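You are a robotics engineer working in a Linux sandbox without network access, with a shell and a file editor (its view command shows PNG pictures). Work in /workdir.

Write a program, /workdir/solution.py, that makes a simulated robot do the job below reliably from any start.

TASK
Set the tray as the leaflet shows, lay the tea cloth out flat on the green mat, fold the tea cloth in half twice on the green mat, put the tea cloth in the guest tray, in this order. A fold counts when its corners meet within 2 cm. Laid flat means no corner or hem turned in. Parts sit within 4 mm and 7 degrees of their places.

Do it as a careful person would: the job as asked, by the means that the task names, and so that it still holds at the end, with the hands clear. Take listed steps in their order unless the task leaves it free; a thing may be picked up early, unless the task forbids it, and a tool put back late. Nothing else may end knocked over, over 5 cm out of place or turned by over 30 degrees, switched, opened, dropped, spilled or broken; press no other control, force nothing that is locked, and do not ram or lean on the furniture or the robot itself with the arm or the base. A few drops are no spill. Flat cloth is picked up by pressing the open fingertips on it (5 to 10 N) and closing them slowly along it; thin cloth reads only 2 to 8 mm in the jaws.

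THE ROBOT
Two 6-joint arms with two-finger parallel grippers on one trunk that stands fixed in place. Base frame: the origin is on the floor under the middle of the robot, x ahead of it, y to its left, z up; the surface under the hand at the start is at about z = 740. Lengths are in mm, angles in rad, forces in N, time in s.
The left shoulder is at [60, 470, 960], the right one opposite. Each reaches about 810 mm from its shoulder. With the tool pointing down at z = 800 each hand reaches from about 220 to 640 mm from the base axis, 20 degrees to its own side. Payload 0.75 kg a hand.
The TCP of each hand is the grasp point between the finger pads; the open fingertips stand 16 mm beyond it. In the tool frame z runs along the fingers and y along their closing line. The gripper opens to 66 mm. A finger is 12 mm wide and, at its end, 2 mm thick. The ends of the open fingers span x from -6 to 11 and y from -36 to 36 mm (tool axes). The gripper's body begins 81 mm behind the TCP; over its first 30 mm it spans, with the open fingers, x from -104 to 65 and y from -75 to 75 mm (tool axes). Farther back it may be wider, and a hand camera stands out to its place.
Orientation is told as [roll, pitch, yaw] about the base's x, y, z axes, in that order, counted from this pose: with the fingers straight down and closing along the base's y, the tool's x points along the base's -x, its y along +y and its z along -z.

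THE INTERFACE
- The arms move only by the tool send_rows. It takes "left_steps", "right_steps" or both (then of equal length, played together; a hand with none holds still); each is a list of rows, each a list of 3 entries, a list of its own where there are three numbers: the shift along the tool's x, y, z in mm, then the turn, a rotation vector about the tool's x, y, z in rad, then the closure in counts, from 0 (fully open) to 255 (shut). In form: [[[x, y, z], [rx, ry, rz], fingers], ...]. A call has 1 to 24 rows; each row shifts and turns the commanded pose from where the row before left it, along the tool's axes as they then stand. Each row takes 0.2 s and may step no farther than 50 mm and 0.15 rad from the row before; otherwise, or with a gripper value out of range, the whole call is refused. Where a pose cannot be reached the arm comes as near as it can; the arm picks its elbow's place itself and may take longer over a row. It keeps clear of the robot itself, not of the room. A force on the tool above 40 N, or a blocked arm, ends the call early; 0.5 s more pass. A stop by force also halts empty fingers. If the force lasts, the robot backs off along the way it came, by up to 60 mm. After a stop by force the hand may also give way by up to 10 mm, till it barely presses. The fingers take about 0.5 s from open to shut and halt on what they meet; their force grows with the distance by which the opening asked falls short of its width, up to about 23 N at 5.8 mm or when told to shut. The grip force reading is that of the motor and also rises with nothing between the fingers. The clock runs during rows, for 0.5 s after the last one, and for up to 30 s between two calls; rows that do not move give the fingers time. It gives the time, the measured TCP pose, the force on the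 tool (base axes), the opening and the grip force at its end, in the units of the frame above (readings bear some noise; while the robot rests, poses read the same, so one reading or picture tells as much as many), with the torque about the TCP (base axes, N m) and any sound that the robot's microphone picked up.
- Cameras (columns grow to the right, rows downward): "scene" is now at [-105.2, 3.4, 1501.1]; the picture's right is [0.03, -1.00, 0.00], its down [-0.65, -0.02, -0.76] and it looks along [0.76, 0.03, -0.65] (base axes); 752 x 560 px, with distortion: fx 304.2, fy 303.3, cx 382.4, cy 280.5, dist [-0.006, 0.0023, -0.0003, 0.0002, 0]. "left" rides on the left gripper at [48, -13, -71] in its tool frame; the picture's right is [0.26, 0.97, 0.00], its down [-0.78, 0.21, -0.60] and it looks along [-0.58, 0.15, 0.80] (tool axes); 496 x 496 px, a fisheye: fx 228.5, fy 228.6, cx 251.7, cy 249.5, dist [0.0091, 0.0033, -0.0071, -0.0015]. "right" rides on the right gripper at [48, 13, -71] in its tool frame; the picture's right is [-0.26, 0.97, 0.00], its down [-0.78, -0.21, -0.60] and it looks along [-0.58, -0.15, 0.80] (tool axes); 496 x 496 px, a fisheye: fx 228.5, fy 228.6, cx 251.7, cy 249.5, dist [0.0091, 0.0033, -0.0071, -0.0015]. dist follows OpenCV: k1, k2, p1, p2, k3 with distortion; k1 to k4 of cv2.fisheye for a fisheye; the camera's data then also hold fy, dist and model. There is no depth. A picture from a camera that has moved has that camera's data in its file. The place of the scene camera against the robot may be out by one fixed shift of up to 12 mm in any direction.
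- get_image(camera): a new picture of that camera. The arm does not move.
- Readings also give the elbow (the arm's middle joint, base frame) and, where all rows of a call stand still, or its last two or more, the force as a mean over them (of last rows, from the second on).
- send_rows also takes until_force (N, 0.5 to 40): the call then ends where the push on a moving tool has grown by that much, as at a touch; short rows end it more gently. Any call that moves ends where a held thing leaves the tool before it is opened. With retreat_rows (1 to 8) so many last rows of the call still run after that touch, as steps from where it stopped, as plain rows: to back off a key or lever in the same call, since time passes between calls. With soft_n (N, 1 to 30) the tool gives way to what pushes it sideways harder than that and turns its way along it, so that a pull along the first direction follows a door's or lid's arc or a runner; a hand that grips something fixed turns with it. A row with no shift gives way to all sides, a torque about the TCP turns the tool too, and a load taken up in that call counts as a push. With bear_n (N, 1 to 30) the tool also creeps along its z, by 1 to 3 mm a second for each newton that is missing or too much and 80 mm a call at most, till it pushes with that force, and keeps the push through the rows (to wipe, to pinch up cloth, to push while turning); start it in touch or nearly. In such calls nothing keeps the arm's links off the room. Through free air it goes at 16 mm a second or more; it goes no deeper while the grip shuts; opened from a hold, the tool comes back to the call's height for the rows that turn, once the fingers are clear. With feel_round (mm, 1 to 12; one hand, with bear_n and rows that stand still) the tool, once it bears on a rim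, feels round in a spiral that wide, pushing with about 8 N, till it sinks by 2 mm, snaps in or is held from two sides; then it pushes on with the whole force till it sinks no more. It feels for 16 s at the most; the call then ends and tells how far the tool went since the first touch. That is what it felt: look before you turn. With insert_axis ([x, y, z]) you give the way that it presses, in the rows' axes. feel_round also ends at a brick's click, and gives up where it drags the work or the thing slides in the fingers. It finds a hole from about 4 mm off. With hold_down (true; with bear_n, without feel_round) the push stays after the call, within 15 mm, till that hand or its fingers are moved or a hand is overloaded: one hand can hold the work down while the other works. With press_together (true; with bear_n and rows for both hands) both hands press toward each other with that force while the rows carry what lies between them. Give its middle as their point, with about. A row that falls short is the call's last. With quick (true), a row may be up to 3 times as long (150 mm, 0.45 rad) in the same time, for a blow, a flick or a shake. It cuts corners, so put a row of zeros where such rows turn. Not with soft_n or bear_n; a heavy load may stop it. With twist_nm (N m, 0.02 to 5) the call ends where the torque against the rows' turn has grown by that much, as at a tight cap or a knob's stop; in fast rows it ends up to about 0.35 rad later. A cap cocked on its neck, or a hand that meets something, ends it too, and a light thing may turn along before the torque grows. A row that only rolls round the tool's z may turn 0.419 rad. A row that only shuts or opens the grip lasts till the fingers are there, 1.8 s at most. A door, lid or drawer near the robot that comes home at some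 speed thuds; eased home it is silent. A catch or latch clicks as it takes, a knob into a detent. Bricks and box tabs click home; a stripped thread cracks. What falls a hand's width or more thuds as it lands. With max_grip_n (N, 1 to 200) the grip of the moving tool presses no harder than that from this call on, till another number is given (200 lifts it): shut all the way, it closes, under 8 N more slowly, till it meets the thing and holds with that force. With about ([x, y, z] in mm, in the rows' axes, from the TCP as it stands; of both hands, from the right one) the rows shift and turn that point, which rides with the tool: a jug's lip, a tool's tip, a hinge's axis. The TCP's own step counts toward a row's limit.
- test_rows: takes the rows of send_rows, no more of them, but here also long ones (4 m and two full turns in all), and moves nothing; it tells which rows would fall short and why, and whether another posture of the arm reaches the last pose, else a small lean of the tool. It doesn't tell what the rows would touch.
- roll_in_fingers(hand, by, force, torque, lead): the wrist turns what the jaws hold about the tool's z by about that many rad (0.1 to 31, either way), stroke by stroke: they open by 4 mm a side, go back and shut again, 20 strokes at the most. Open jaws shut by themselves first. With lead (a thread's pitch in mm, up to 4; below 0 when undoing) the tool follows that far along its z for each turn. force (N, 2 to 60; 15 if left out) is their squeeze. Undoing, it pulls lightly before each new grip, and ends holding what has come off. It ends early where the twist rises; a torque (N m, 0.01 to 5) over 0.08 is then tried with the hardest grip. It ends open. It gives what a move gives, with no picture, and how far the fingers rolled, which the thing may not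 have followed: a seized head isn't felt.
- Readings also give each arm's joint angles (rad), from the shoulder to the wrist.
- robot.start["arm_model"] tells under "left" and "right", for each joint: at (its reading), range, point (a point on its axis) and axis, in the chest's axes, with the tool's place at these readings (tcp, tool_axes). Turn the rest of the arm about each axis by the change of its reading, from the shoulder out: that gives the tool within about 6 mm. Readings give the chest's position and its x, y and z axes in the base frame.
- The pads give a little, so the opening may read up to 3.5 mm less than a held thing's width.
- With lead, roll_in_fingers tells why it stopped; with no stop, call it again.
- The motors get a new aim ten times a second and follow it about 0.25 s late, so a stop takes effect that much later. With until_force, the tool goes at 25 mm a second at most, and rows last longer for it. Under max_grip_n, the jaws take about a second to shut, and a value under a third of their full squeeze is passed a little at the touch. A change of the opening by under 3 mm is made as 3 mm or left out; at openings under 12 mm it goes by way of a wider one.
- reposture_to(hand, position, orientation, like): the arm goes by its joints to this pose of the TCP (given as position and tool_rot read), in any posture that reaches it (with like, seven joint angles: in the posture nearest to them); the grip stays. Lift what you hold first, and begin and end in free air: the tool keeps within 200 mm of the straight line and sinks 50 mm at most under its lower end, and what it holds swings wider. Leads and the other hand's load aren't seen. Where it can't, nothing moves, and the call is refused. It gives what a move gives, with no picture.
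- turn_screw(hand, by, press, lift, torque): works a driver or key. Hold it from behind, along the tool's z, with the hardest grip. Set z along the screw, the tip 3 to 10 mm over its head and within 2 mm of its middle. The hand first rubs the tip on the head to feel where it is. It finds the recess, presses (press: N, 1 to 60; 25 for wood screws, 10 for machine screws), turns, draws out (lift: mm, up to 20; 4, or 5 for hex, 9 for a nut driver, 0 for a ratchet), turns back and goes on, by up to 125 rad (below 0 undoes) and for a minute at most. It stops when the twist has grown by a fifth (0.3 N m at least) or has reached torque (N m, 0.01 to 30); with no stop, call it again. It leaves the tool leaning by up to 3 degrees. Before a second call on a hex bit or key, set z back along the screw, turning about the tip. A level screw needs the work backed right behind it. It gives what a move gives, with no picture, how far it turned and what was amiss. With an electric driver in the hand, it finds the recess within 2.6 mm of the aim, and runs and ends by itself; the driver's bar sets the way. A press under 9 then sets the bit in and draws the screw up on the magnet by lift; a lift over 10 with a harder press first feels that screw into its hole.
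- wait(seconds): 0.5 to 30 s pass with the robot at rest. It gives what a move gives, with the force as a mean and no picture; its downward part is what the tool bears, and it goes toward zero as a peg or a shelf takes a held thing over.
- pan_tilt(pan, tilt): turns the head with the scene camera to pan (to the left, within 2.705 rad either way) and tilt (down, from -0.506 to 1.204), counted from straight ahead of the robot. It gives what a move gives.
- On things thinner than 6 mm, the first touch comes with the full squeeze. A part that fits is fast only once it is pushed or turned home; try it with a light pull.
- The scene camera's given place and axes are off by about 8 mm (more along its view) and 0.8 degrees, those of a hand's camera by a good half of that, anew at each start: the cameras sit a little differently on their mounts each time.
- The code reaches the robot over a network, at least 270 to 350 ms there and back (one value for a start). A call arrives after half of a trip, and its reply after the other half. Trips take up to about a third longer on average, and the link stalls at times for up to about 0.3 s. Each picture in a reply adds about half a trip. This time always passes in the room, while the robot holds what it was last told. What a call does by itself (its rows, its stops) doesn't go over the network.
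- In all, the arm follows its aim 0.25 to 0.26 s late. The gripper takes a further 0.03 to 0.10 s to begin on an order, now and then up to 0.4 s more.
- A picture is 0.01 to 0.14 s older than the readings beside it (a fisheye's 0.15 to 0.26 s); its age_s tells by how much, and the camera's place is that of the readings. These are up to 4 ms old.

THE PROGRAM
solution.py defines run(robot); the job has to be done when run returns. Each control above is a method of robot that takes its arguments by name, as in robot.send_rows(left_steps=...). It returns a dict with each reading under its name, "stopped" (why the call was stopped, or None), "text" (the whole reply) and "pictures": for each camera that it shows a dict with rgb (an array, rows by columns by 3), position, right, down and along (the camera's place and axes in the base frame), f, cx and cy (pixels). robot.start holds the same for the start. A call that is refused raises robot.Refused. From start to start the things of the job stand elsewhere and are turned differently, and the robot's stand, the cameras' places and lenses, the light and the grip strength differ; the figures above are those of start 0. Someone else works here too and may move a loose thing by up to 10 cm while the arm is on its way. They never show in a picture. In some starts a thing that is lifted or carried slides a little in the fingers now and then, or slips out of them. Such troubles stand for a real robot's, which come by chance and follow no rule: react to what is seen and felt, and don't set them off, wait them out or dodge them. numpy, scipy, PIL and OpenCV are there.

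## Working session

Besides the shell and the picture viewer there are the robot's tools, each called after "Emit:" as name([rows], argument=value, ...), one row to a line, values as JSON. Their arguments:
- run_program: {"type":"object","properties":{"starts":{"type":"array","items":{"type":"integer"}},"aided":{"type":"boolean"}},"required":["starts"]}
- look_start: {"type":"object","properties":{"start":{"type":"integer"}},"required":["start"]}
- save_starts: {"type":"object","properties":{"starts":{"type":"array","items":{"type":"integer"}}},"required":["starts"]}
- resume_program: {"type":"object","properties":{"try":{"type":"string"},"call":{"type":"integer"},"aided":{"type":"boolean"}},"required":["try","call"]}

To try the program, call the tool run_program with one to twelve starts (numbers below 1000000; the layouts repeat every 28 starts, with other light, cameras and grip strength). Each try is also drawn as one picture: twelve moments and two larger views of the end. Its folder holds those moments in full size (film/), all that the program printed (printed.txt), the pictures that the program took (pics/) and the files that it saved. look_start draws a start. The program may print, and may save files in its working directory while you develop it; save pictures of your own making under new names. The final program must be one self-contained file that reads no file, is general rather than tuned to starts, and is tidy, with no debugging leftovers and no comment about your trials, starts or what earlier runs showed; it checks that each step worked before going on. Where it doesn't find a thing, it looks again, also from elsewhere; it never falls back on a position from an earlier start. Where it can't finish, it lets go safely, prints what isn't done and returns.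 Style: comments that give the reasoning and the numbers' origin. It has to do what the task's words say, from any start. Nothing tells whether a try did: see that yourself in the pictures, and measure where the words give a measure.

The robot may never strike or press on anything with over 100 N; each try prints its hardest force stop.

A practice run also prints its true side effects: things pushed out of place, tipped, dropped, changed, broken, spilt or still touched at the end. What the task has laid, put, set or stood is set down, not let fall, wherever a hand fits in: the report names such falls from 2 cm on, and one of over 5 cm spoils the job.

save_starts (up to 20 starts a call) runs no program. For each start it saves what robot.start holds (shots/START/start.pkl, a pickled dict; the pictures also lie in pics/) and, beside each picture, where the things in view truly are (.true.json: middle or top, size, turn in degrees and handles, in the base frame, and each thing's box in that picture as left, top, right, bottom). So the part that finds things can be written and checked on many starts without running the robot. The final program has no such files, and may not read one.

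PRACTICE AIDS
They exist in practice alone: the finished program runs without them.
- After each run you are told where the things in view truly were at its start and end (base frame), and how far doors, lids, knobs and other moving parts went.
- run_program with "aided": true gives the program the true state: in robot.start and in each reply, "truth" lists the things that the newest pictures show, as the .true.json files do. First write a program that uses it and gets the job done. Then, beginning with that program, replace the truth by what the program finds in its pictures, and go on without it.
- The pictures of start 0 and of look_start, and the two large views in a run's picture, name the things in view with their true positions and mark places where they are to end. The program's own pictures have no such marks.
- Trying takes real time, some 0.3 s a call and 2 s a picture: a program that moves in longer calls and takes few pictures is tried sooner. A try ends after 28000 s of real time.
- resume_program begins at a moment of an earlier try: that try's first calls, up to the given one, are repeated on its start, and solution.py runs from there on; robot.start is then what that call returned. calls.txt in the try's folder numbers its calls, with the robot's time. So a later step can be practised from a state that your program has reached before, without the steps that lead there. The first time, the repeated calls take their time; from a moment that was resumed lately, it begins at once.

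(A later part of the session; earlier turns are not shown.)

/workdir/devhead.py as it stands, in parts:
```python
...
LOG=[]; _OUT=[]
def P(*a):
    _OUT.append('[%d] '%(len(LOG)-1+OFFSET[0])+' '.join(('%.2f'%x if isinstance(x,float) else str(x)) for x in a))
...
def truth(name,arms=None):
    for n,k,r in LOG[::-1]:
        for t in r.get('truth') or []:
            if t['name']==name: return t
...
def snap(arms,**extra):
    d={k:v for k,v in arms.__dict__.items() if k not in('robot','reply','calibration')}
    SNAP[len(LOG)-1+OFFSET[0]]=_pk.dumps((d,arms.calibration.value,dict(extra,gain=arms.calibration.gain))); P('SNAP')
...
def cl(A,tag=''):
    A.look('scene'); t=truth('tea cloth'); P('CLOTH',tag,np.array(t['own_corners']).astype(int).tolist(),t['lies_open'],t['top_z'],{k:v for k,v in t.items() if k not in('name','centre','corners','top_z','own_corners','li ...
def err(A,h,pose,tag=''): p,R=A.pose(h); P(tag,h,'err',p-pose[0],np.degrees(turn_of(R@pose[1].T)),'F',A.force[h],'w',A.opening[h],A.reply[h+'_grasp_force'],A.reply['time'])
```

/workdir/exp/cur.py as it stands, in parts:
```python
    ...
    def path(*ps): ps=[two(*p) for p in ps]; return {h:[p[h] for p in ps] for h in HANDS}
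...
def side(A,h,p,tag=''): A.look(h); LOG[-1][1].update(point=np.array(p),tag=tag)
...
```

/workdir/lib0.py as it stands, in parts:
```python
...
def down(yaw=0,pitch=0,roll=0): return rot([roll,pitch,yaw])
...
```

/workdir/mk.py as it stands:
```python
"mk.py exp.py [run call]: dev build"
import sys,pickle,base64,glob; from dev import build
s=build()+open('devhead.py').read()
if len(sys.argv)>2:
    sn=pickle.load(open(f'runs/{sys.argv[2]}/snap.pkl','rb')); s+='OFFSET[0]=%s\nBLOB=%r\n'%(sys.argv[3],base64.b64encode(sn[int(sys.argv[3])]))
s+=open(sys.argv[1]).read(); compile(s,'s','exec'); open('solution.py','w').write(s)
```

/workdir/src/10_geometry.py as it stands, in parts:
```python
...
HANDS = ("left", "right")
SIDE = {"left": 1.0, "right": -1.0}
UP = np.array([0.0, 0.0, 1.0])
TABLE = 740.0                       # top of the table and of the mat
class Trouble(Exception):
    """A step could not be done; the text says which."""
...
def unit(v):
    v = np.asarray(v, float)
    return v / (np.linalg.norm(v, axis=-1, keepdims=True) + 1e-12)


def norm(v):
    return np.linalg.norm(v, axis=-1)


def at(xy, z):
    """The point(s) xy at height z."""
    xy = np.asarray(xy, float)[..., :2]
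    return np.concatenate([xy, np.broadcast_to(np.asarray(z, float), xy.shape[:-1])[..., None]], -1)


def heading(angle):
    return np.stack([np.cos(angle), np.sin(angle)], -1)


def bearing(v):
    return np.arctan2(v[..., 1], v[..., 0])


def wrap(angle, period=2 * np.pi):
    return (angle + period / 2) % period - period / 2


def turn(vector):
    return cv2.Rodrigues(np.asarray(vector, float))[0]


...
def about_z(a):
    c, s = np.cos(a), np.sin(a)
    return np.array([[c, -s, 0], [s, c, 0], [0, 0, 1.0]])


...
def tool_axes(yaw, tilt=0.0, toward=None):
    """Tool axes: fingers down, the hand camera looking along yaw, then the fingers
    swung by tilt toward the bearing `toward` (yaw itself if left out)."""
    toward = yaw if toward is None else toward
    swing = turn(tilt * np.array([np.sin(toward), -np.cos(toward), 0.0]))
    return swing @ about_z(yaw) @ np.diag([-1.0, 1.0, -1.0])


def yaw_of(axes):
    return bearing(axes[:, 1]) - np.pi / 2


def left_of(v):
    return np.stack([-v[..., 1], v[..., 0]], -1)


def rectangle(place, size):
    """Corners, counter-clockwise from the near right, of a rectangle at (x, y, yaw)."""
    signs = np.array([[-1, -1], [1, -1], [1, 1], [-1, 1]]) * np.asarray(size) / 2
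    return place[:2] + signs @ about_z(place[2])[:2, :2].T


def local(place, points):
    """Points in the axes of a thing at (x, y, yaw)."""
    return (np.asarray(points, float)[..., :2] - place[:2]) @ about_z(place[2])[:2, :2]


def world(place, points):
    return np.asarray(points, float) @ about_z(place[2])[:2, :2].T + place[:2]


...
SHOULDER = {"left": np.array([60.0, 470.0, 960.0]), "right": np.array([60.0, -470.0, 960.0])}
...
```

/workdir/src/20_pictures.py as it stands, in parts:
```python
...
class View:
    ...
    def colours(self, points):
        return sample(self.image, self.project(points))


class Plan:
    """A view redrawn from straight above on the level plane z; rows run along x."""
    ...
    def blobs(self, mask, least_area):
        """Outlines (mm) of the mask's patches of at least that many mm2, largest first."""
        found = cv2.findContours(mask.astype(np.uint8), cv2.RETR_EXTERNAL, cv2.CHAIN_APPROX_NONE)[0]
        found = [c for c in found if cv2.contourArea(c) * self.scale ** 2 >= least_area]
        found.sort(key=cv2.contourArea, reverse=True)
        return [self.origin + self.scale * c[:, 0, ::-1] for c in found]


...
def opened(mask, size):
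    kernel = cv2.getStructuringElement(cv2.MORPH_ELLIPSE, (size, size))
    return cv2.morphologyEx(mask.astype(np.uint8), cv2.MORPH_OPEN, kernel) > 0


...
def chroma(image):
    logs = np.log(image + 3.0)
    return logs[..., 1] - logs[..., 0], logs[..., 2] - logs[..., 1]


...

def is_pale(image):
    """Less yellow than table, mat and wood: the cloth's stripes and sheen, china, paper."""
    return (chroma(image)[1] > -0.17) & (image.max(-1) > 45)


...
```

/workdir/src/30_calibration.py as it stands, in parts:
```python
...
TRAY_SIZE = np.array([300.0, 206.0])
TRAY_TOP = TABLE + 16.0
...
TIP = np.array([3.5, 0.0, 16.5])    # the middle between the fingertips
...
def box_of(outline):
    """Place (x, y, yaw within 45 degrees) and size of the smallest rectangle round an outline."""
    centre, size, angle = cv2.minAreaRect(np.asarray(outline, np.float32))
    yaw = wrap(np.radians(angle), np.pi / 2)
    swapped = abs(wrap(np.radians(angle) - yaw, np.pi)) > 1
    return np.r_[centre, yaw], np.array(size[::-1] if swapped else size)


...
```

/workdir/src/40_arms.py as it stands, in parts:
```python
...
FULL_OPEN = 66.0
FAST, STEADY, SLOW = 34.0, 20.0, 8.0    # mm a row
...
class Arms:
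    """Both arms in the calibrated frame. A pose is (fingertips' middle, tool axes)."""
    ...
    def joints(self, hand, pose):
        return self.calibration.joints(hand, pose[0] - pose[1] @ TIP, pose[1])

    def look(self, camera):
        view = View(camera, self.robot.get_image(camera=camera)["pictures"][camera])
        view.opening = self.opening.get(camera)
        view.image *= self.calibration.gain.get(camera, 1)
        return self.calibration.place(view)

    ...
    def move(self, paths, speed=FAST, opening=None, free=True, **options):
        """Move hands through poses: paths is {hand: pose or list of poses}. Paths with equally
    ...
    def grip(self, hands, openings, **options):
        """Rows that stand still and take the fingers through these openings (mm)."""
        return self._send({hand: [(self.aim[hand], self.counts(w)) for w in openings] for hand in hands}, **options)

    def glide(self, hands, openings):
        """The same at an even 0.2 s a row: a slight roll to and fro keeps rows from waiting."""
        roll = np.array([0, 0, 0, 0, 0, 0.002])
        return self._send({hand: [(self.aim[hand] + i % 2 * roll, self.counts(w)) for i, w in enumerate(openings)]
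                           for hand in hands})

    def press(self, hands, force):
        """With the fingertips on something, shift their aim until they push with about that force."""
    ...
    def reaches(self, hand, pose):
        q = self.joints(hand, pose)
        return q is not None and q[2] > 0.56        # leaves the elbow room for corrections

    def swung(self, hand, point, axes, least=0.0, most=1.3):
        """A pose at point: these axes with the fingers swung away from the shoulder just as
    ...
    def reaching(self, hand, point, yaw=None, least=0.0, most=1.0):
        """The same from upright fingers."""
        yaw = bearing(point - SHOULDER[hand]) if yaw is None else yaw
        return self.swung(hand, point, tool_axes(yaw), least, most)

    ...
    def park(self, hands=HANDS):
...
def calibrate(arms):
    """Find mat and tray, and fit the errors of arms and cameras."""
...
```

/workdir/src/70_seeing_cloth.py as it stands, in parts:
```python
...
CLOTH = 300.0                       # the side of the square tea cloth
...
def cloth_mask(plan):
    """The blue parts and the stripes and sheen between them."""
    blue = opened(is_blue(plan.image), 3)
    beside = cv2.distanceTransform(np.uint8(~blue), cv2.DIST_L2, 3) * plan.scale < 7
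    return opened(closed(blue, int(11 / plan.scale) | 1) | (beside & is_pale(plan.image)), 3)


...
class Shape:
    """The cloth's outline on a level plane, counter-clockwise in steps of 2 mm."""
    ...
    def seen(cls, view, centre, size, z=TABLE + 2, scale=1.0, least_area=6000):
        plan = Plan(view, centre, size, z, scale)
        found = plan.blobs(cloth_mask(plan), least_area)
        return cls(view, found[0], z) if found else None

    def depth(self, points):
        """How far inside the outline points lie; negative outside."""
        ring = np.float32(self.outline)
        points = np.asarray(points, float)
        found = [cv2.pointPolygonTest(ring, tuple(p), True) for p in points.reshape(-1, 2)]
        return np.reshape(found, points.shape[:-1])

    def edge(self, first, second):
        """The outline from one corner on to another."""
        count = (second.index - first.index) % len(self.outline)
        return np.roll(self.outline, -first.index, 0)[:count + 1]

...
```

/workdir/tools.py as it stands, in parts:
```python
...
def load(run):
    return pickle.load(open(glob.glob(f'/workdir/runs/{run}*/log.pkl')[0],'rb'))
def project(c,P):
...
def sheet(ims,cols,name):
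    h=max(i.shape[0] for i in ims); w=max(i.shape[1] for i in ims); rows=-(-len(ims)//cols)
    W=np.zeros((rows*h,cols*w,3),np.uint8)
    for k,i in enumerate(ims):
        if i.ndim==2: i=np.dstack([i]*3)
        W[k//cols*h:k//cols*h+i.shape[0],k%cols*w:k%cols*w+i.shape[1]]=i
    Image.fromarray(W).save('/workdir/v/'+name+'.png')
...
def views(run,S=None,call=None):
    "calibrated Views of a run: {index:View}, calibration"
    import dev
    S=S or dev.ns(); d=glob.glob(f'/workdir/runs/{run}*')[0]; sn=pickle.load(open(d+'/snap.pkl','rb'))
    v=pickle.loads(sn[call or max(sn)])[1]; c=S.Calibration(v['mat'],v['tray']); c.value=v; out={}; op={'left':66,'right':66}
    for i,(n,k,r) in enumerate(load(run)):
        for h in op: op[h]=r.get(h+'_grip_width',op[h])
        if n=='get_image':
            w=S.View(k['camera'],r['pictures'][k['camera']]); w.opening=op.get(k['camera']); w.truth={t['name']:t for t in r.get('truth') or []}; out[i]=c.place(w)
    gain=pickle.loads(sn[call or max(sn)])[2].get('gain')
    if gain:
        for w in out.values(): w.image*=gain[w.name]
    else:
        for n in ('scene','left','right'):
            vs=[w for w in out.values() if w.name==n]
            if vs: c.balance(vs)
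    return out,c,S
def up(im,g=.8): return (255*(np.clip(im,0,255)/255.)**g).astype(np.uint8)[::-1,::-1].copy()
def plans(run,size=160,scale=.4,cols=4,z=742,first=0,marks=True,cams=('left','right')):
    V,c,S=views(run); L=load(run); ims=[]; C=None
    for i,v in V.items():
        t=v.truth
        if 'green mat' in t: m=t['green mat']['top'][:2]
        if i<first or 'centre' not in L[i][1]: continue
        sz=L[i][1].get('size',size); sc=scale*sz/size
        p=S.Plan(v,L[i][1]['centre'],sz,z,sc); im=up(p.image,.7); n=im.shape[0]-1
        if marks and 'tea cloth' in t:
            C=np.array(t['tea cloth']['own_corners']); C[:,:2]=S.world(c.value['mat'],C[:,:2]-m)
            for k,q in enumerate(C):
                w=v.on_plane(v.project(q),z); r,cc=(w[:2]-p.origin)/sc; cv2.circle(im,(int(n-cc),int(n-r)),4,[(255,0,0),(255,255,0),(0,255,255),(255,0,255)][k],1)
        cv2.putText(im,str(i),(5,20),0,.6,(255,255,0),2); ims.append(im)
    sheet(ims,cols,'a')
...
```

View /workdir/v/a.png

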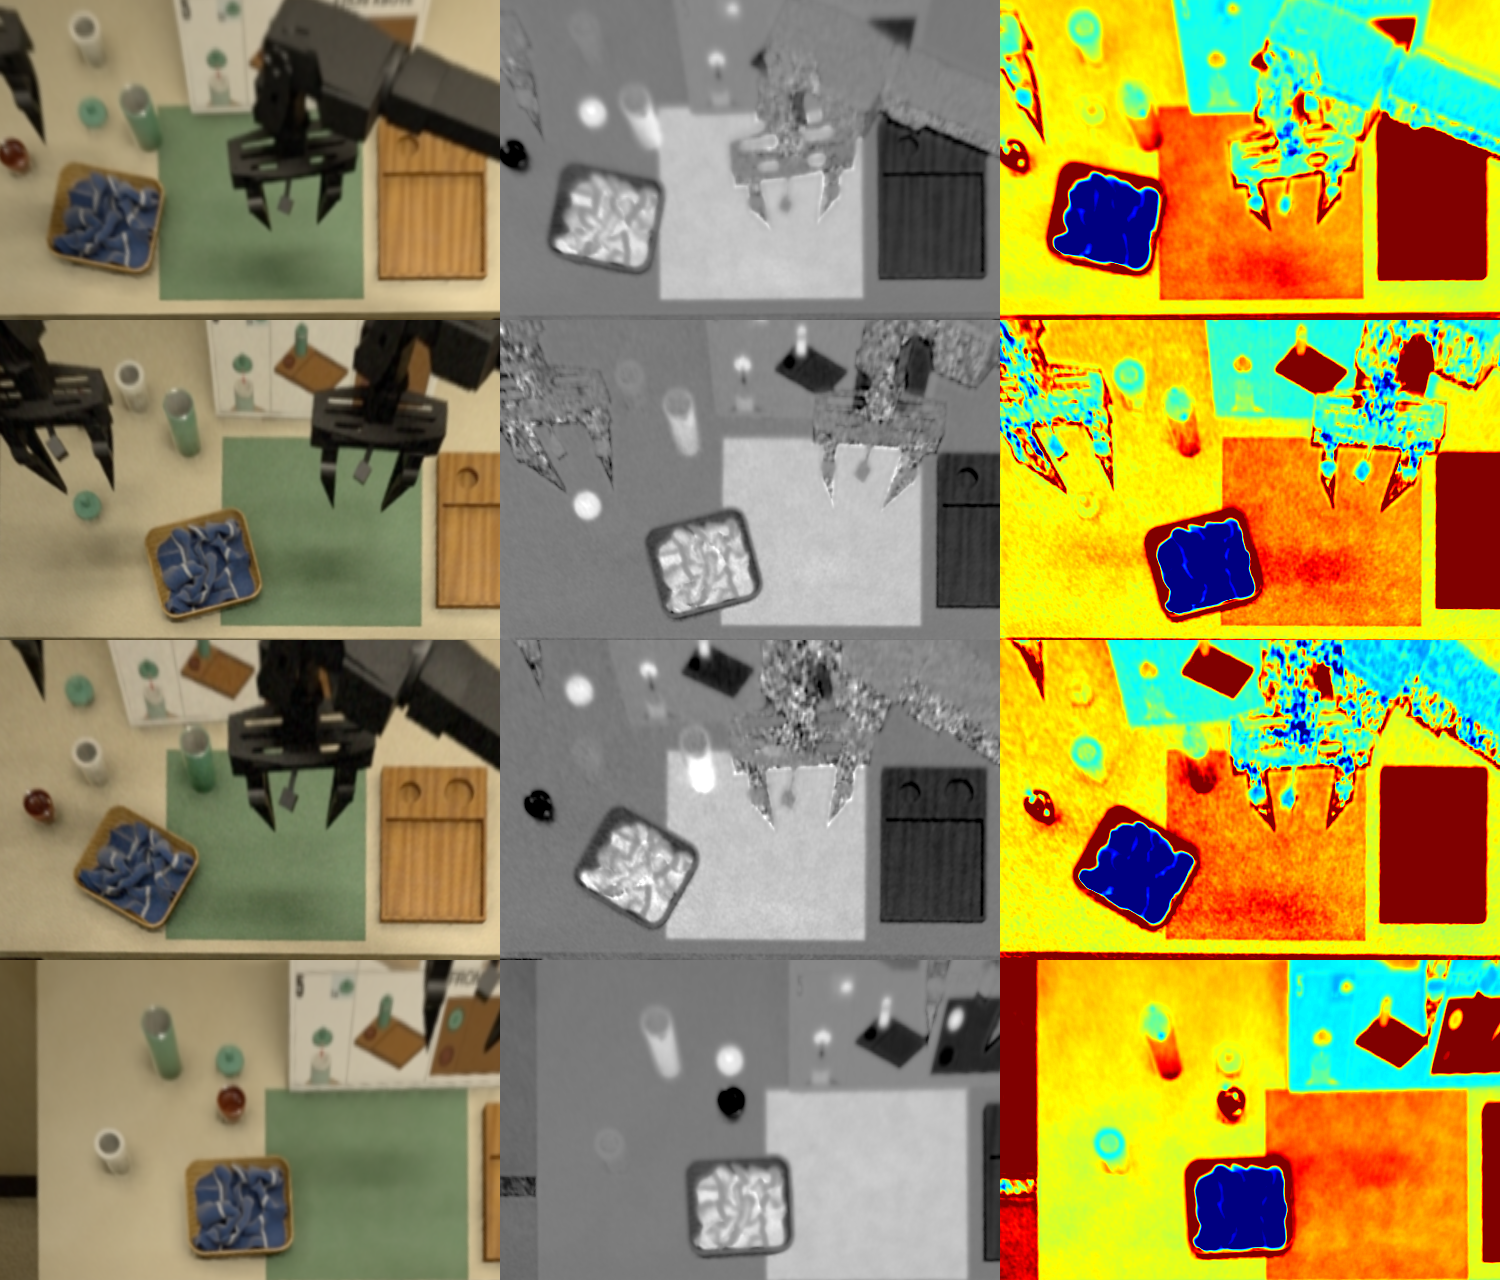

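```bash
cd /workdir && python3 - <<'E'
s=open('src/20_pictures.py').read()
s=s.replace('''def is_pale(image):
    """Less yellow than table, mat and wood: the cloth's stripes and sheen, china, paper."""
    return (chroma(image)[1] > -0.17) & (image.max(-1) > 45)
''','''def is_pale(image, limit=-0.25):
    """Less yellow than table, mat and wood: paper, china, the cloth's stripes and sheen."""
    return (chroma(image)[1] > limit) & (image.max(-1) > 45)


def is_bamboo(image):
    a, b = chroma(image)
    return (a < -0.1) & (a > -0.6) & (b < -0.52) & (image[..., 0] > 45)
''')
open('src/20_pictures.py','w').write(s)
s=open('src/70_seeing_cloth.py').read()
s=s.replace("is_pale(plan.image))","is_pale(plan.image, -0.17))")
open('src/70_seeing_cloth.py','w').write(s)
E
cat > src/50_room.py <<'E'


# --------------------------------------------------------------- obstacles

BASKET_TOP = TABLE + 30.0
BASKET_FLOOR = TABLE + 5.0
LEAFLET_TOP = TABLE + 270.0


def hand_points(opening, fingers=True):
    """Points on a hand's surface in its tool axes, counted from the fingertips' middle."""
    points = [[x, y, z] for x in np.linspace(-104, 65, 9) for y in np.linspace(-75, 75, 7) for z in (-81, -125)]
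    points += [[x, y, -56] for x in (34, 62) for y in (-27, 27)]        # the camera
    points += [[*(45 * heading(a)), z] for a in np.arange(0, 6.2, 0.8) for z in (-160, -200, -240)]
    if fingers:
        # A finger widens from 12 x 2 mm at its end to about 44 x 42 mm at the body.
        for back in (0, 8, 16, 26, 38, 52, 68, 84):
            for x in (max(-1.5 - 0.38 * back, -22), 3.5, min(8.5 + 0.2 * back, 22)):
                points += [[x, s * (opening / 2 + y), TIP[2] - back] for s in (-1, 1) for y in (0, 2 + back / 2)]
    return np.array(points) - TIP


def hands_apart(poses):
    """The gap between the two grippers' bodies."""
    gaps = []
    for (position, axes), (other, other_axes) in (poses, poses[::-1]):
        points = (position + hand_points(40.0) @ axes.T - other) @ other_axes + TIP
        gaps.append(norm(np.maximum(abs(points - [-19.5, 0, -140]) - [84.5, 75, 59], 0)).min())
    return min(gaps)


class Room:
    """What stands on the table, each thing as an upright box with rounded corners."""

    def __init__(self):
        self.things = {}

    def put(self, name, place, size, top, rounding=0.0):
        self.things[name] = np.array(place, float), np.array(size) / 2 - rounding, top, rounding

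    def beside(self, name, points):
        """How far points lie outside a thing, seen from above."""
        if name not in self.things:
            return np.full(np.shape(points)[:-1], np.inf)
        place, half, _, rounding = self.things[name]
        beyond = abs(local(place, points)) - half
        return norm(np.maximum(beyond, 0)) + np.minimum(beyond.max(-1), 0) - rounding

    def distance(self, points, skip=()):
        """The least gap between any of the points and any thing."""
        return min((np.maximum(self.beside(name, points), points[..., 2] - thing[2]).min()
                    for name, thing in self.things.items() if name not in skip), default=np.inf)

    def clearance(self, pose, opening, skip=()):
        """The gap that a hand leaves to the things, and its body to the table."""
        body = pose[0] + hand_points(opening, fingers=False) @ pose[1].T
        return min(self.distance(pose[0] + hand_points(opening) @ pose[1].T, skip), body[:, 2].min() - TABLE)

    def find_basket(self, scene, tray):
        plan = Plan(scene, (500, 100), (600, 1100), BASKET_TOP - 5, 2.0)
        off_tray = (abs(local(tray, plan.grid)) > TRAY_SIZE / 2 + 30).any(-1)
        # The cloth may hide a stretch of the rim; the rest still spans the basket.
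        for outline in plan.blobs(opened(is_bamboo(plan.image) & off_tray, 2), 1500):
            place, size = box_of(outline)
            if size.min() > 160 and size.max() < 240:
                self.put("basket", place, size, BASKET_TOP, 25.0)
                return

    def find_leaflet(self, scene, mat):
        """The leaflet leans back from its foot, which is the near border of the big pale patch."""
        plan = Plan(scene, mat[:2] + [290, 0], (320, 900), TABLE, 2.0)
        for outline in plan.blobs(opened(is_pale(plan.image), 3), 15000)[:1]:
            ys = np.unique(outline[:, 1])
            xs = np.array([outline[outline[:, 1] == y, 0].min() for y in ys])
            half = len(ys) // 2
            slope = np.median((xs[half:2 * half] - xs[:half]) / (ys[half:2 * half] - ys[:half]))
            foot = np.median(xs - slope * ys)
            ends = np.percentile(ys[abs(xs - slope * ys - foot) < 12], [0, 100])
            place = np.array([foot + slope * ends.mean(), ends.mean(), -np.arctan(slope)])
            self.put("leaflet", np.r_[world(place, [90, 0]), place[2]], (180, np.ptp(ends) + 10), LEAFLET_TOP)
E
cat > src/80_cloth.py <<'E'


# ------------------------------------------------------ handling the cloth

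PINCH_FORCE = 7.0       # N on the open fingertips; the task says 5 to 10
# How a hanging strip comes down taut while its foot stays put, from a catenary that
# friction just holds: the hand's way ahead and its height, as shares of the length.
LAYING = np.array([[0, 1], [0.17, 0.93], [0.35, 0.82], [0.52, 0.69], [0.68, 0.54], [0.8, 0.41],
                   [0.88, 0.3], [0.94, 0.2], [0.98, 0.1], [1, 0.03]])


class Pair:
    """Both hands as they hold one line of the cloth, which can be moved, turned and stretched."""

    def __init__(self, arms, upright):
        self.arms = arms
        left, right = (arms.pose(hand)[0] for hand in HANDS)
        self.middle, self.span = (left + right)[:2] / 2, norm((left - right)[:2])
        self.angle = self.first_angle = bearing(left - right)
        self.axes = {hand: arms.pose(hand)[1] for hand in HANDS}
        if upright:
            self.axes = {hand: tool_axes(yaw_of(axes)) for hand, axes in self.axes.items()}

    def poses(self, middle, z, angle, span):
        return {hand: self.arms.swung(hand, at(middle + SIDE[hand] * span / 2 * heading(angle), z),
                                      about_z(angle - self.first_angle) @ self.axes[hand]) for hand in HANDS}

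    def go(self, stations, speed, angle=None, span=None, **options):
        """Through stations (middle, height), turning and stretching evenly on the way."""
        angle, span = self.angle if angle is None else angle, span or self.span
        count = len(stations)
        poses = [self.poses(middle, z, self.angle + (i + 1) / count * wrap(angle - self.angle),
                            self.span + (i + 1) / count * (span - self.span)) for i, (middle, z) in enumerate(stations)]
        if not all(all(pair.values()) for pair in poses):
            raise Trouble("the hands can't reach where the cloth has to go")
        self.middle, self.angle, self.span = stations[-1][0], angle, span
        return self.arms.move({hand: [pair[hand] for pair in poses] for hand in HANDS}, speed, **options)

    def rise(self, middle, z, speed, angle=None, span=None):
        """Up first and across later, in steps short enough for the turn."""
        low = self.arms.pose("left")[0][2]
        shares = np.arange(1, 7) / 6
        self.go([(self.middle + s ** 1.5 * (middle - self.middle), low + s ** 0.8 * (z - low)) for s in shares],
                speed, angle, span)

    def lay(self, end, length):
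        """Lay down what hangs by that length, ending over `end`: the rest of the way drags it."""
        start = self.middle
        way = unit(end - start)
        drag = norm(end - start) - length
        self.go([(start + way * (ahead * length + drag * i / (len(LAYING) - 1)), TABLE + 8 + height * length)
                 for i, (ahead, height) in enumerate(LAYING)], 14)


class Cloth:
    """Takes the cloth from its basket, spreads it, folds it and puts it in the tray."""

    def __init__(self, arms, room):
        self.arms, self.room = arms, room
        self.mat, self.tray = arms.calibration.value["mat"], arms.calibration.value["tray"]

    # ---- looking

    def survey(self):
        """The cloth's outline from the scene camera, with the hands out of the way."""
        self.arms.park()
        scene = self.arms.look("scene")
        self.room.find_basket(scene, self.tray)
        self.room.find_leaflet(scene, self.mat)
        shape = Shape.seen(scene, self.mat[:2] + [0, 50], (560, 1100))
        if shape is None:
            raise Trouble("the tea cloth is not to be seen")
        return shape

    def free_width(self):
        """The stretch of y over which the mat is free of the basket."""
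        ys = self.mat[1] + np.arange(-200.0, 201.0, 2.0)
        xs = self.mat[0] + np.arange(-170.0, 171.0, 20.0)
        free = self.room.beside("basket", np.stack(np.meshgrid(xs, ys), -1)).min(1) > 3
        return ys[0], ys[np.argmin(np.r_[free, False]) - 1]

    def close_up(self, poses, height, size):
        """Hover with each camera over its pinch's place and outline the cloth there."""
        hovers = {}
        for hand, (point, axes) in poses.items():
            hovers[hand] = self.arms.swung(hand, point - axes @ [40, 0, height], axes) or (point + 45 * UP, axes)
        self.come_over(hovers, FULL_OPEN)
        self.arms.grip(poses, [FULL_OPEN])
        return {hand: Shape.seen(self.arms.look(hand), point, size, point[2], size / 300, 1000)
                for hand, (point, _) in poses.items()}

    def come_over(self, poses, opening):
        """To low poses; from afar by way of a height that clears all on the table."""
        paths = {}
        for hand, (point, axes) in poses.items():
            here = self.arms.pose(hand)[0]
            above = self.arms.swung(hand, at(point, max(point[2], 880.0)), axes) if norm((here - point)[:2]) > 100 else None
            paths[hand] = [above or (point, axes), (point, axes)]
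        self.arms.move(paths, opening=opening)

    # ---- pinching

    def pinch_pose(self, hand, xy, yaw, opening, floor=TABLE, least=0.0, skip=()):
        """Both fingertips on the floor round xy, closing across yaw. For reach the hand tilts
        about its closing line only, so that both fingers press alike. None if there is no room."""
        outward = bearing(xy - SHOULDER[hand][:2])
        for tilt in np.arange(least, 0.86, 0.04):
            ahead = yaw + np.pi * (abs(wrap(yaw - outward)) > np.pi / 2) if least == 0 else yaw
            axes = tool_axes(ahead, tilt)
            # Tilted, a fingertip stands on its corner, 5 mm from its middle.
            point = at(xy, floor) - axes @ np.array([5.0, 0, 0.9]) * min(1, tilt / 0.15)
            if self.arms.reaches(hand, (point, axes)) and self.arms.joints(hand, (point + 45 * UP, axes)) is not None:
                return (point, axes) if self.room.clearance((point, axes), opening, skip) > 5 else None
        return None

    def corner_pose(self, hand, shape, corner, opening):
        """The pinch nearest to a corner that has both fingertips well on the cloth. Closing
        across the corner leaves the least crease; other ways serve where reach forbids that."""
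        for twist in (0.0, 0.4, -0.4, 0.8, -0.8, np.pi / 2):
            across = left_of(heading(bearing(corner.inward) + twist)) * (opening / 2 + 1)
            for inset in np.arange(22.0, 80.0, 2.0):
                spots = corner.tip + inset * corner.inward + np.arange(-10, 11)[:, None] * left_of(corner.inward)
                margins = np.minimum(shape.depth(spots + across), shape.depth(spots - across))
                if margins.max() > 5.5:
                    pose = self.pinch_pose(hand, spots[margins.argmax()], bearing(corner.inward) + twist, opening)
                    if pose:
                        return pose
                    break
        return None

    def pinch(self, poses, opening, lift=20.0):
        """Press the open fingertips on the cloth, close slowly and lift a little. Returns the
        hands that got nothing."""
        arms = self.arms
        self.come_over({hand: (point + 30 * UP, axes) for hand, (point, axes) in poses.items()}, opening)
        arms.move({hand: (point - 2 * UP, axes) for hand, (point, axes) in poses.items()}, SLOW, free=False)
        arms.press(poses, PINCH_FORCE)
        # Under 12 mm the jaws go by way of a wider opening, so the last step is one jump.
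        arms.glide(poses, np.linspace(opening, 14, 9)[1:])
        arms.grip(poses, [0, 0])
        arms.move({hand: (point + lift * UP, axes) for hand, (point, axes) in poses.items()}, SLOW)
        return [hand for hand in poses if not self.holds(hand)]

    def holds(self, hand):
        return self.arms.opening[hand] > 0.6

    def pinch_corners(self, shape, corners):
        """Pinch {hand: corner}, each placed by a close look. Returns how far each hand holds from
        its corner's tip, or None if a corner is no longer there or can't be had."""
        insets, missing = {}, list(corners)
        for opening in (42.0, 56.0):
            poses = {hand: self.corner_pose(hand, shape, corners[hand], opening) for hand in missing}
            if not all(poses.values()):
                break
            for hand, near in self.close_up(poses, 60.0, 170.0).items():
                found = min(near.corners if near else [], default=None,
                            key=lambda corner: norm(corner.tip - corners[hand].tip))
                there = found and norm(found.tip - corners[hand].tip) < 25
                poses[hand] = self.corner_pose(hand, near, found, opening) if there else None
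                insets[hand] = poses[hand] and poses[hand][0][:2] - found.tip
            if not all(poses.values()):
                break
            missing = self.pinch(poses, opening)
            if not missing:
                return insets
        self.let_go(corners)
        return None

    def unpinch(self, hands, opening):
        """The pinch backwards: pressing while the fingers open irons its crease out."""
        arms = self.arms
        poses = {}
        for hand in hands:
            point, axes = arms.pose(hand)
            poses[hand] = self.pinch_pose(hand, point[:2], yaw_of(axes), opening)
            if not poses[hand] or poses[hand][1][:, 1] @ axes[:, 1] < 0:
                poses[hand] = at(point, TABLE + 10), axes
        arms.move({hand: (point - 2 * UP, axes) for hand, (point, axes) in poses.items()}, SLOW, free=False)
        arms.press([hand for hand in hands if poses[hand][0][2] < TABLE + 8], PINCH_FORCE - 1)
        arms.glide(hands, np.r_[np.linspace(14, opening, 6), opening, opening])
        self.back_off(hands)

    def let_go(self, hands):
        self.arms.grip(hands, [32.0])
        self.back_off(hands)

    def back_off(self, hands):
        paths = {}
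        for hand in hands:
            point, axes = self.arms.pose(hand)
            paths[hand] = [self.arms.swung(hand, point + way, axes) for way in (12 * UP, 20 * UP - 50 * axes[:, 2])]
        self.arms.move(paths, 14)

    # ---- spreading

    def out_of_basket(self, shape):
        """Draw the cloth onto the mat by the smoother of its two corners on that side."""
        arms, hand = self.arms, "left"
        over = arms.reaching(hand, at(shape.place[:2], BASKET_TOP), least=0.0)
        shape = self.close_up({hand: (at(over[0], BASKET_FLOOR + 5), over[1])}, 190.0, 300.0)[hand]
        if shape is None:
            return
        options = []
        for corner in sorted(rectangle(shape.place, shape.size), key=lambda corner: corner[1])[:2]:
            inward = heading(shape.place[2] + np.pi / 4 + np.pi / 2 * np.round(
                (bearing(shape.place[:2] - corner) - shape.place[2] - np.pi / 4) / (np.pi / 2)))
            spot = corner + 50 * inward
            patch = spot + np.mgrid[-16:17:2, -16:17:2].reshape(2, -1).T
            options.append((np.log(shape.view.colours(at(patch, shape.z))[:, 0] + 5).std(), spot, inward))
        _, spot, inward = min(options, key=lambda option: option[0])
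        goal = self.mat[:2] + [-40, 60]
        # The camera goes to the side that lets the hand tilt toward the mat later.
        yaw = bearing(-inward)
        pose = at(spot, BASKET_FLOOR), tool_axes(yaw)
        if not arms.reaches(hand, pose) or self.pinch({hand: pose}, 58.0, lift=45.0):
            self.let_go([hand])
            return
        self.drag(hand, goal, inward, BASKET_TOP + 20)

    def drag(self, hand, goal, inward, height):
        """Draw a held corner to goal, or as far as the hand reaches, with the cloth trailing."""
        point, axes = self.arms.pose(hand)
        way = goal - point[:2]
        axes = tool_axes(yaw_of(axes) + np.clip(wrap(bearing(-way) - bearing(inward)), -1.2, 1.2))
        for share in np.arange(1, 0.2, -0.05):
            end = point[:2] + share * way
            if self.pinch_pose(hand, end, yaw_of(axes), 50.0):
                break
        self.arms.move({hand: [self.arms.swung(hand, at(xy, z), axes) for xy, z in
                               ((point[:2] + 0.7 * (end - point[:2]), height), (end, TABLE + 12))]}, 12)
        self.unpinch([hand], 50.0)

    def onto_mat(self, shape):
        """Draw the cloth clear of the basket by its corner farthest from it."""
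        goal = self.mat[:2] + [55, -165]
        goal[0] = min(goal[0], SHOULDER["right"][0] + np.sqrt(560 ** 2 - (goal[1] - SHOULDER["right"][1]) ** 2))
        corner = min(shape.corners, key=lambda corner: corner.tip[1] + 40 * corner.angle)
        hand = "right" if self.corner_pose("right", shape, corner, 42.0) else "left"
        if self.pinch_corners(shape, {hand: corner}):
            self.drag(hand, goal, corner.inward, TABLE + 15)

    def hang_and_lay(self, shape, first, second, hem):
        """Lift the cloth by two corners, which follow each other counter-clockwise, and lay it down."""
        arms = self.arms
        # With the first corner in the left hand the cloth trails away from the robot.
        away = (first.tip - second.tip)[1] > -0.2 * norm(first.tip - second.tip)
        corners = dict(zip(HANDS, (first, second) if away else (second, first)))
        insets = self.pinch_corners(shape, corners)
        if not insets:
            return
        pair = Pair(arms, upright=True)
        low, high = self.free_width()
        y = np.clip(0.0, *sorted([min(low + 185, (low + high) / 2), max(high - 185, (low + high) / 2)]))
        xs = np.arange(self.mat[0] + 100, self.mat[0] + 186, 5.0)
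        room = self.room.beside("leaflet", np.stack(np.meshgrid(xs, y + np.array([-150, 0, 150])), -1)).min(0)
        far = xs[max(np.argmin(np.r_[room > 25, False]) - 1, 0)]
        inset = np.mean([norm(v) for v in insets.values()]) / np.sqrt(2)
        length = CLOTH - inset if hem else 1.2 * CLOTH
        start, end = (far, self.mat[0] - 165 + inset) if away else (self.mat[0] - 190, self.mat[0] + 130)
        hang = TABLE + length + 30
        while not all(pair.poses(np.array([start, y]), hang, np.pi / 2, pair.span).values()):
            start -= 10
        pair.rise(np.array([min(start, self.mat[0]), y]), hang - 60, STEADY, np.pi / 2)
        P('span',pair.span,inset,insets); cl(arms,'up')
        stop=pair.go([(pair.middle, hang - 60)], 5, span=CLOTH - 2 * inset + 30 if hem else 400.0, until_force=6.0)
        pair.span = norm(arms.pose("left")[0] - arms.pose("right")[0]); P('taut',pair.span,arms.force,arms.opening)
        pair.go([(np.array([start, y]), hang)], STEADY); cl(arms,'hang')
        pair.lay(np.array([end, y]), length); cl(arms,'laid')
        self.unpinch(HANDS, 50.0)
E
cat >> src/70_seeing_cloth.py <<'E'

    def hem(self, first, second):
        """Whether the outline from one corner to the next could be one whole hem."""
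        length = self.STEP * (len(self.edge(first, second)) - 1)
        return 0.86 * CLOTH < length < 1.06 * CLOTH and norm(first.tip - second.tip) > 0.88 * length
E
cat > exp/e24.py <<'E'
def setup(robot):
    A=Arms(robot); P(calibrate(A)); snap(A); return A
def job(A):
    room=Room(); room.put('tray',A.calibration.value['tray'],TRAY_SIZE,TRAY_TOP); return Cloth(A,room)
def survey(J,tag):
    s=J.survey(); t=truth('tea cloth'); LOG[-1][1]['survey']=tag
    P('SURVEY',tag,'area %.2f'%(s.area/9e4),t['lies_open'],t['top_z'],np.array(t['own_corners']).astype(int).tolist(),[(c.tip.round().tolist(),int(np.degrees(c.angle))) for c in s.corners]); snap(J.arms); return s
@harness
def run(robot):
    A=setup(robot); J=job(A)
    s=survey(J,'start'); P(J.room.things,J.free_width()); J.out_of_basket(s)
    s=survey(J,'out'); J.onto_mat(s)
    s=survey(J,'mat')
    hems=[(a,b) for a in s.corners for b in s.corners if a is not b and s.hem(a,b)]
    a,b=min(hems,key=lambda h:h[0].tip[0]+h[1].tip[0]+50*(h[0].angle+h[1].angle)); J.hang_and_lay(s,a,b,True)
    s=survey(J,'laid')
E
python3 mk.py exp/e24.py
cat > surv.py <<'E'
"surv.py run [tags]: plan views of all surveys of all starts of a run"
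import sys,glob,os; from tools import *
run=sys.argv[1]; tags=sys.argv[2].split(',') if len(sys.argv)>2 and sys.argv[2]!='-' else None; sc=float(sys.argv[3]) if len(sys.argv)>3 else 1.6
R=[]
for d in sorted(glob.glob(f'runs/{run}*')):
    n=os.path.basename(d); V,c,S=views(n+'/'); L=load(n+'/'); ims=[]; m=c.value['mat']
    for i,v in V.items():
        tag=L[i][1].get('survey')
        if not tag or (tags and tag not in tags): continue
        W=(440,620); ctr=m[:2]+[0,-170 if tag=='tray' else 50]
        p=S.Plan(v,ctr,W,742,sc); im=up(p.image,.7); px=lambda q:(int(im.shape[1]-1-(q[1]-p.origin[1])/sc),int(im.shape[0]-1-(q[0]-p.origin[0])/sc))
        t=v.truth
        if 'tea cloth' in t:
            for q,col in zip(S.world(m,np.array(t['tea cloth']['own_corners'])[:,:2]-t['green mat']['top'][:2]),[(255,0,0),(255,255,0),(0,255,255),(255,0,255)]): cv2.circle(im,px(q),3,col,1)
        cv2.putText(im,'%s %s %s'%(n[9:],tag,t.get('tea cloth',{}).get('lies_open')),(5,15),0,.5,(0,0,0),1); ims.append(im)
    R.append(ims)
cols=max(map(len,R)); blank=np.zeros((1,1,3),np.uint8)
if cols>=3 and cols<=6: sheet([r[k] if k<len(r) else blank for r in R for k in range(cols)],cols,'a')
else: sheet(sum(R,[]),5,'a')
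E
sed -i "s#glob.glob(f'/workdir/runs/{run}\*/log.pkl')#glob.glob(f'/workdir/runs/{run}log.pkl' if run[-1]=='/' else f'/workdir/runs/{run}*/log.pkl')#; s#d=glob.glob(f'/workdir/runs/{run}\*')\[0\]#d=glob.glob(f'/workdir/runs/{run}'+'*'*(run[-1]!='/'))[0]#" tools.py
```

```text
(no output)
```

Emit:
run_program(starts=[1,2,8,18,22,26], aided=true)

```text
start 1: the program ran to its end; ended at 201 s after 94 calls; force stops 0; side effects: none; picture: runs/032_start1/film.png
truly, at the start (base frame, mm): drip bowl middle [536.0, 140.0, 755.0], turned -33.0 degrees; tea mug middle [731.0, 277.0, 777.0], turned 37.0 degrees; tea infuser middle [547.0, 336.0, 764.0], turned -108.0 degrees; mug lid middle [690.0, 407.0, 754.0], turned 83.0 degrees; tea cloth middle [384.0, 235.0, 760.0], its own corners [[303.0, 311.0, 750.0], [321.0, 142.0, 749.0], [456.0, 152.0, 745.0], [458.0, 329.0, 745.0]], 32% lying open; green mat top [465.0, -70.0, 740.0], turned -90.0 degrees; tray top [413.0, -400.0, 746.0], turned -90.0 degrees; bamboo basket middle [386.0, 236.0, 755.0], turned -86.0 degrees
truly, at the end (base frame, mm): drip bowl middle [536.0, 140.0, 755.0], turned -33.0 degrees; tea mug middle [731.0, 277.0, 777.0], turned 37.0 degrees; tea infuser middle [547.0, 336.0, 764.0], turned -108.0 degrees; mug lid middle [690.0, 407.0, 754.0], turned 83.0 degrees; tea cloth middle [432.0, -57.0, 747.0], its own corners [[312.0, 91.0, 744.0], [327.0, -201.0, 741.0], [498.0, -165.0, 741.0], [520.0, 80.0, 741.0]], 72% lying open; green mat top [465.0, -70.0, 740.0], turned -90.0 degrees; tray top [413.0, -400.0, 746.0], turned -90.0 degrees; guest tray middle [460.0, -400.0, 748.0], turned 180.0 degrees

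start 2: the program ran to its end; ended at 142 s after 67 calls; force stops 0; side effects: none; picture: runs/032_start2/film.png
truly, at the start (base frame, mm): drip bowl middle [573.0, 312.0, 755.0], turned -35.0 degrees; tea mug middle [638.0, 443.0, 777.0], turned 71.0 degrees; tea infuser middle [712.0, 342.0, 764.0], turned 13.0 degrees; mug lid middle [548.0, 469.0, 754.0], turned -72.0 degrees; tea cloth middle [367.0, 293.0, 760.0], its own corners [[287.0, 369.0, 750.0], [302.0, 200.0, 749.0], [437.0, 209.0, 745.0], [442.0, 386.0, 745.0]], 32% lying open; green mat top [415.0, 80.0, 740.0], turned -90.0 degrees; tray top [363.0, -250.0, 746.0], turned -90.0 degrees; bamboo basket middle [368.0, 294.0, 755.0], turned -87.0 degrees; guest tray middle [410.0, -250.0, 748.0], turned -180.0 degrees
truly, at the end (base frame, mm): drip bowl middle [573.0, 312.0, 755.0], turned -35.0 degrees; tea mug middle [638.0, 443.0, 777.0], turned 71.0 degrees; tea infuser middle [712.0, 342.0, 764.0], turned 13.0 degrees; mug lid middle [548.0, 469.0, 754.0], turned -72.0 degrees; tea cloth middle [409.0, 82.0, 749.0], its own corners [[229.0, 28.0, 741.0], [479.0, -101.0, 742.0], [446.0, 172.0, 743.0], [370.0, 266.0, 746.0]], 70% lying open; green mat top [415.0, 80.0, 740.0], turned -90.0 degrees; tray top [363.0, -250.0, 746.0], turned -90.0 degrees; red tin middle [360.0, -920.0, 750.0], turned -90.0 degrees; tea cake middle [480.0, -930.0, 750.0], turned -90.0 degrees; bamboo basket middle [368.0, 291.0, 755.0], turned -86.0 degrees

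start 8: the program ran to its end; ended at 133 s after 65 calls; force stops 0; side effects: none; picture: runs/032_start8/film.png
truly, at the start (base frame, mm): drip bowl middle [688.0, 400.0, 755.0], turned 149.0 degrees; tea mug middle [639.0, 197.0, 777.0], turned -136.0 degrees; tea infuser middle [722.0, 298.0, 764.0], turned -75.0 degrees; mug lid middle [509.0, 395.0, 754.0], turned -118.0 degrees; tea cloth middle [381.0, 159.0, 760.0], its own corners [[287.0, 217.0, 750.0], [337.0, 55.0, 749.0], [467.0, 91.0, 745.0], [435.0, 265.0, 745.0]], 32% lying open; green mat top [465.0, -70.0, 740.0], turned -90.0 degrees; tray top [413.0, -400.0, 746.0], turned -90.0 degrees; bamboo basket middle [382.0, 160.0, 755.0], turned -75.0 degrees; guest tray middle [460.0, -400.0, 748.0], turned 180.0 degrees
truly, at the end (base frame, mm): drip bowl middle [688.0, 400.0, 755.0], turned 149.0 degrees; tea mug middle [639.0, 197.0, 777.0], turned -136.0 degrees; tea infuser middle [722.0, 298.0, 764.0], turned -75.0 degrees; mug lid middle [509.0, 395.0, 754.0], turned -118.0 degrees; tea cloth middle [476.0, -93.0, 748.0], its own corners [[329.0, -41.0, 741.0], [506.0, -216.0, 744.0], [515.0, -35.0, 744.0], [432.0, 69.0, 762.0]], 54% lying open; green mat top [465.0, -70.0, 740.0], turned -90.0 degrees; tray top [413.0, -400.0, 746.0], turned -90.0 degrees; guest tray middle [460.0, -400.0, 748.0], turned 180.0 degrees
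         ~^^^^^^^^^^^^
  File "solution.py", line 1239, in run
    a,b=min(hems,key=lambda h:h[0].tip[0]+h[1].tip[0]+50*(h[0].angle+h[1].angle)); J.hang_and_lay(s,a,b,True)
        ~~~^^^^^^^^^^^^^^^^^^^^^^^^^^^^^^^^^^^^^^^^^^^^^^^^^^^^^^^^^^^^^^^^^^^^^^
ValueError: min() iterable argument is empty

start 18: the program ran to its end; ended at 191 s after 91 calls; force stops 1, the hardest at 40 N; side effects: none; picture: runs/032_start18/film.png
truly, at the start (base frame, mm): drip bowl middle [587.0, 402.0, 755.0], turned -148.0 degrees; tea mug middle [741.0, 437.0, 777.0], turned -61.0 degrees; tea infuser middle [753.0, 345.0, 764.0], turned 76.0 degrees; mug lid middle [627.0, 505.0, 754.0], turned -81.0 degrees; tea cloth middle [397.0, 379.0, 760.0], its own corners [[301.0, 433.0, 750.0], [359.0, 273.0, 749.0], [487.0, 315.0, 745.0], [446.0, 488.0, 745.0]], 32% lying open; green mat top [465.0, 30.0, 740.0], turned -90.0 degrees; tray top [413.0, -300.0, 746.0], turned -90.0 degrees; bamboo basket middle [399.0, 380.0, 755.0], turned -72.0 degrees
truly, at the end (base frame, mm): drip bowl middle [587.0, 402.0, 755.0], turned -148.0 degrees; tea mug middle [741.0, 437.0, 777.0], turned -61.0 degrees; tea infuser middle [753.0, 345.0, 764.0], turned 76.0 degrees; mug lid middle [627.0, 505.0, 754.0], turned -81.0 degrees; tea cloth middle [437.0, 5.0, 744.0], its own corners [[303.0, 148.0, 743.0], [307.0, -134.0, 741.0], [580.0, -136.0, 741.0], [551.0, 161.0, 743.0]], 87% lying open; green mat top [465.0, 30.0, 740.0], turned -90.0 degrees; tray top [413.0, -300.0, 746.0], turned -90.0 degrees; bamboo basket middle [395.0, 378.0, 755.0], turned -73.0 degrees; red tin middle [410.0, -970.0, 750.0], turned -90.0 degrees

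start 22: the program ran to its end; ended at 210 s after 89 calls; force stops 0; side effects: none; picture: runs/032_start22/film.png
truly, at the start (base frame, mm): drip bowl middle [605.0, 271.0, 755.0], turned -81.0 degrees; tea mug middle [740.0, 322.0, 777.0], turned 99.0 degrees; tea infuser middle [618.0, 445.0, 764.0], turned -53.0 degrees; mug lid middle [527.0, 377.0, 754.0], turned 92.0 degrees; tea cloth middle [361.0, 362.0, 760.0], its own corners [[282.0, 439.0, 750.0], [296.0, 270.0, 749.0], [430.0, 276.0, 745.0], [437.0, 454.0, 745.0]], 32% lying open; green mat top [465.0, 30.0, 740.0], turned -90.0 degrees; tray top [413.0, -300.0, 746.0], turned -90.0 degrees; bamboo basket middle [363.0, 362.0, 755.0], turned -88.0 degrees
truly, at the end (base frame, mm): drip bowl middle [605.0, 271.0, 755.0], turned -81.0 degrees; tea mug middle [740.0, 322.0, 777.0], turned 99.0 degrees; tea infuser middle [618.0, 445.0, 764.0], turned -53.0 degrees; mug lid middle [527.0, 377.0, 754.0], turned 92.0 degrees; tea cloth middle [438.0, 20.0, 743.0], its own corners [[299.0, -137.0, 743.0], [579.0, -108.0, 741.0], [577.0, 165.0, 741.0], [296.0, 157.0, 743.0]], 91% lying open; green mat top [465.0, 30.0, 740.0], turned -90.0 degrees; tray top [413.0, -300.0, 746.0], turned -90.0 degrees; bamboo basket middle [363.0, 360.0, 755.0], turned -88.0 degrees; red tin middle [410.0, -970.0, 750.0], turned -90.0 degrees

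start 26: the program ran to its end; ended at 189 s after 92 calls; force stops 0; side effects: none; picture: runs/032_start26/film.png
truly, at the start (base frame, mm): drip bowl middle [605.0, 430.0, 755.0], turned 135.0 degrees; tea mug middle [540.0, 234.0, 777.0], turned -115.0 degrees; tea infuser middle [593.0, 332.0, 764.0], turned 91.0 degrees; mug lid middle [712.0, 299.0, 754.0], turned 69.0 degrees; tea cloth middle [365.0, 235.0, 760.0], its own corners [[289.0, 315.0, 750.0], [296.0, 145.0, 749.0], [431.0, 147.0, 745.0], [445.0, 324.0, 745.0]], 32% lying open; green mat top [465.0, -70.0, 740.0], turned -90.0 degrees; tray top [413.0, -400.0, 746.0], turned -90.0 degrees; bamboo basket middle [367.0, 235.0, 755.0], turned -90.0 degrees; guest tray middle [460.0, -400.0, 748.0], turned 180.0 degrees
truly, at the end (base frame, mm): drip bowl middle [605.0, 430.0, 755.0], turned 135.0 degrees; tea mug middle [540.0, 234.0, 777.0], turned -115.0 degrees; tea infuser middle [593.0, 332.0, 764.0], turned 91.0 degrees; mug lid middle [712.0, 299.0, 754.0], turned 69.0 degrees; tea cloth middle [382.0, -26.0, 750.0], its own corners [[308.0, 83.0, 741.0], [314.0, -182.0, 741.0], [535.0, -84.0, 741.0], [387.0, 81.0, 758.0]], 52% lying open; green mat top [465.0, -70.0, 740.0], turned -90.0 degrees; tray top [413.0, -400.0, 746.0], turned -90.0 degrees; guest tray middle [460.0, -400.0, 748.0], turned 180.0 degrees
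```

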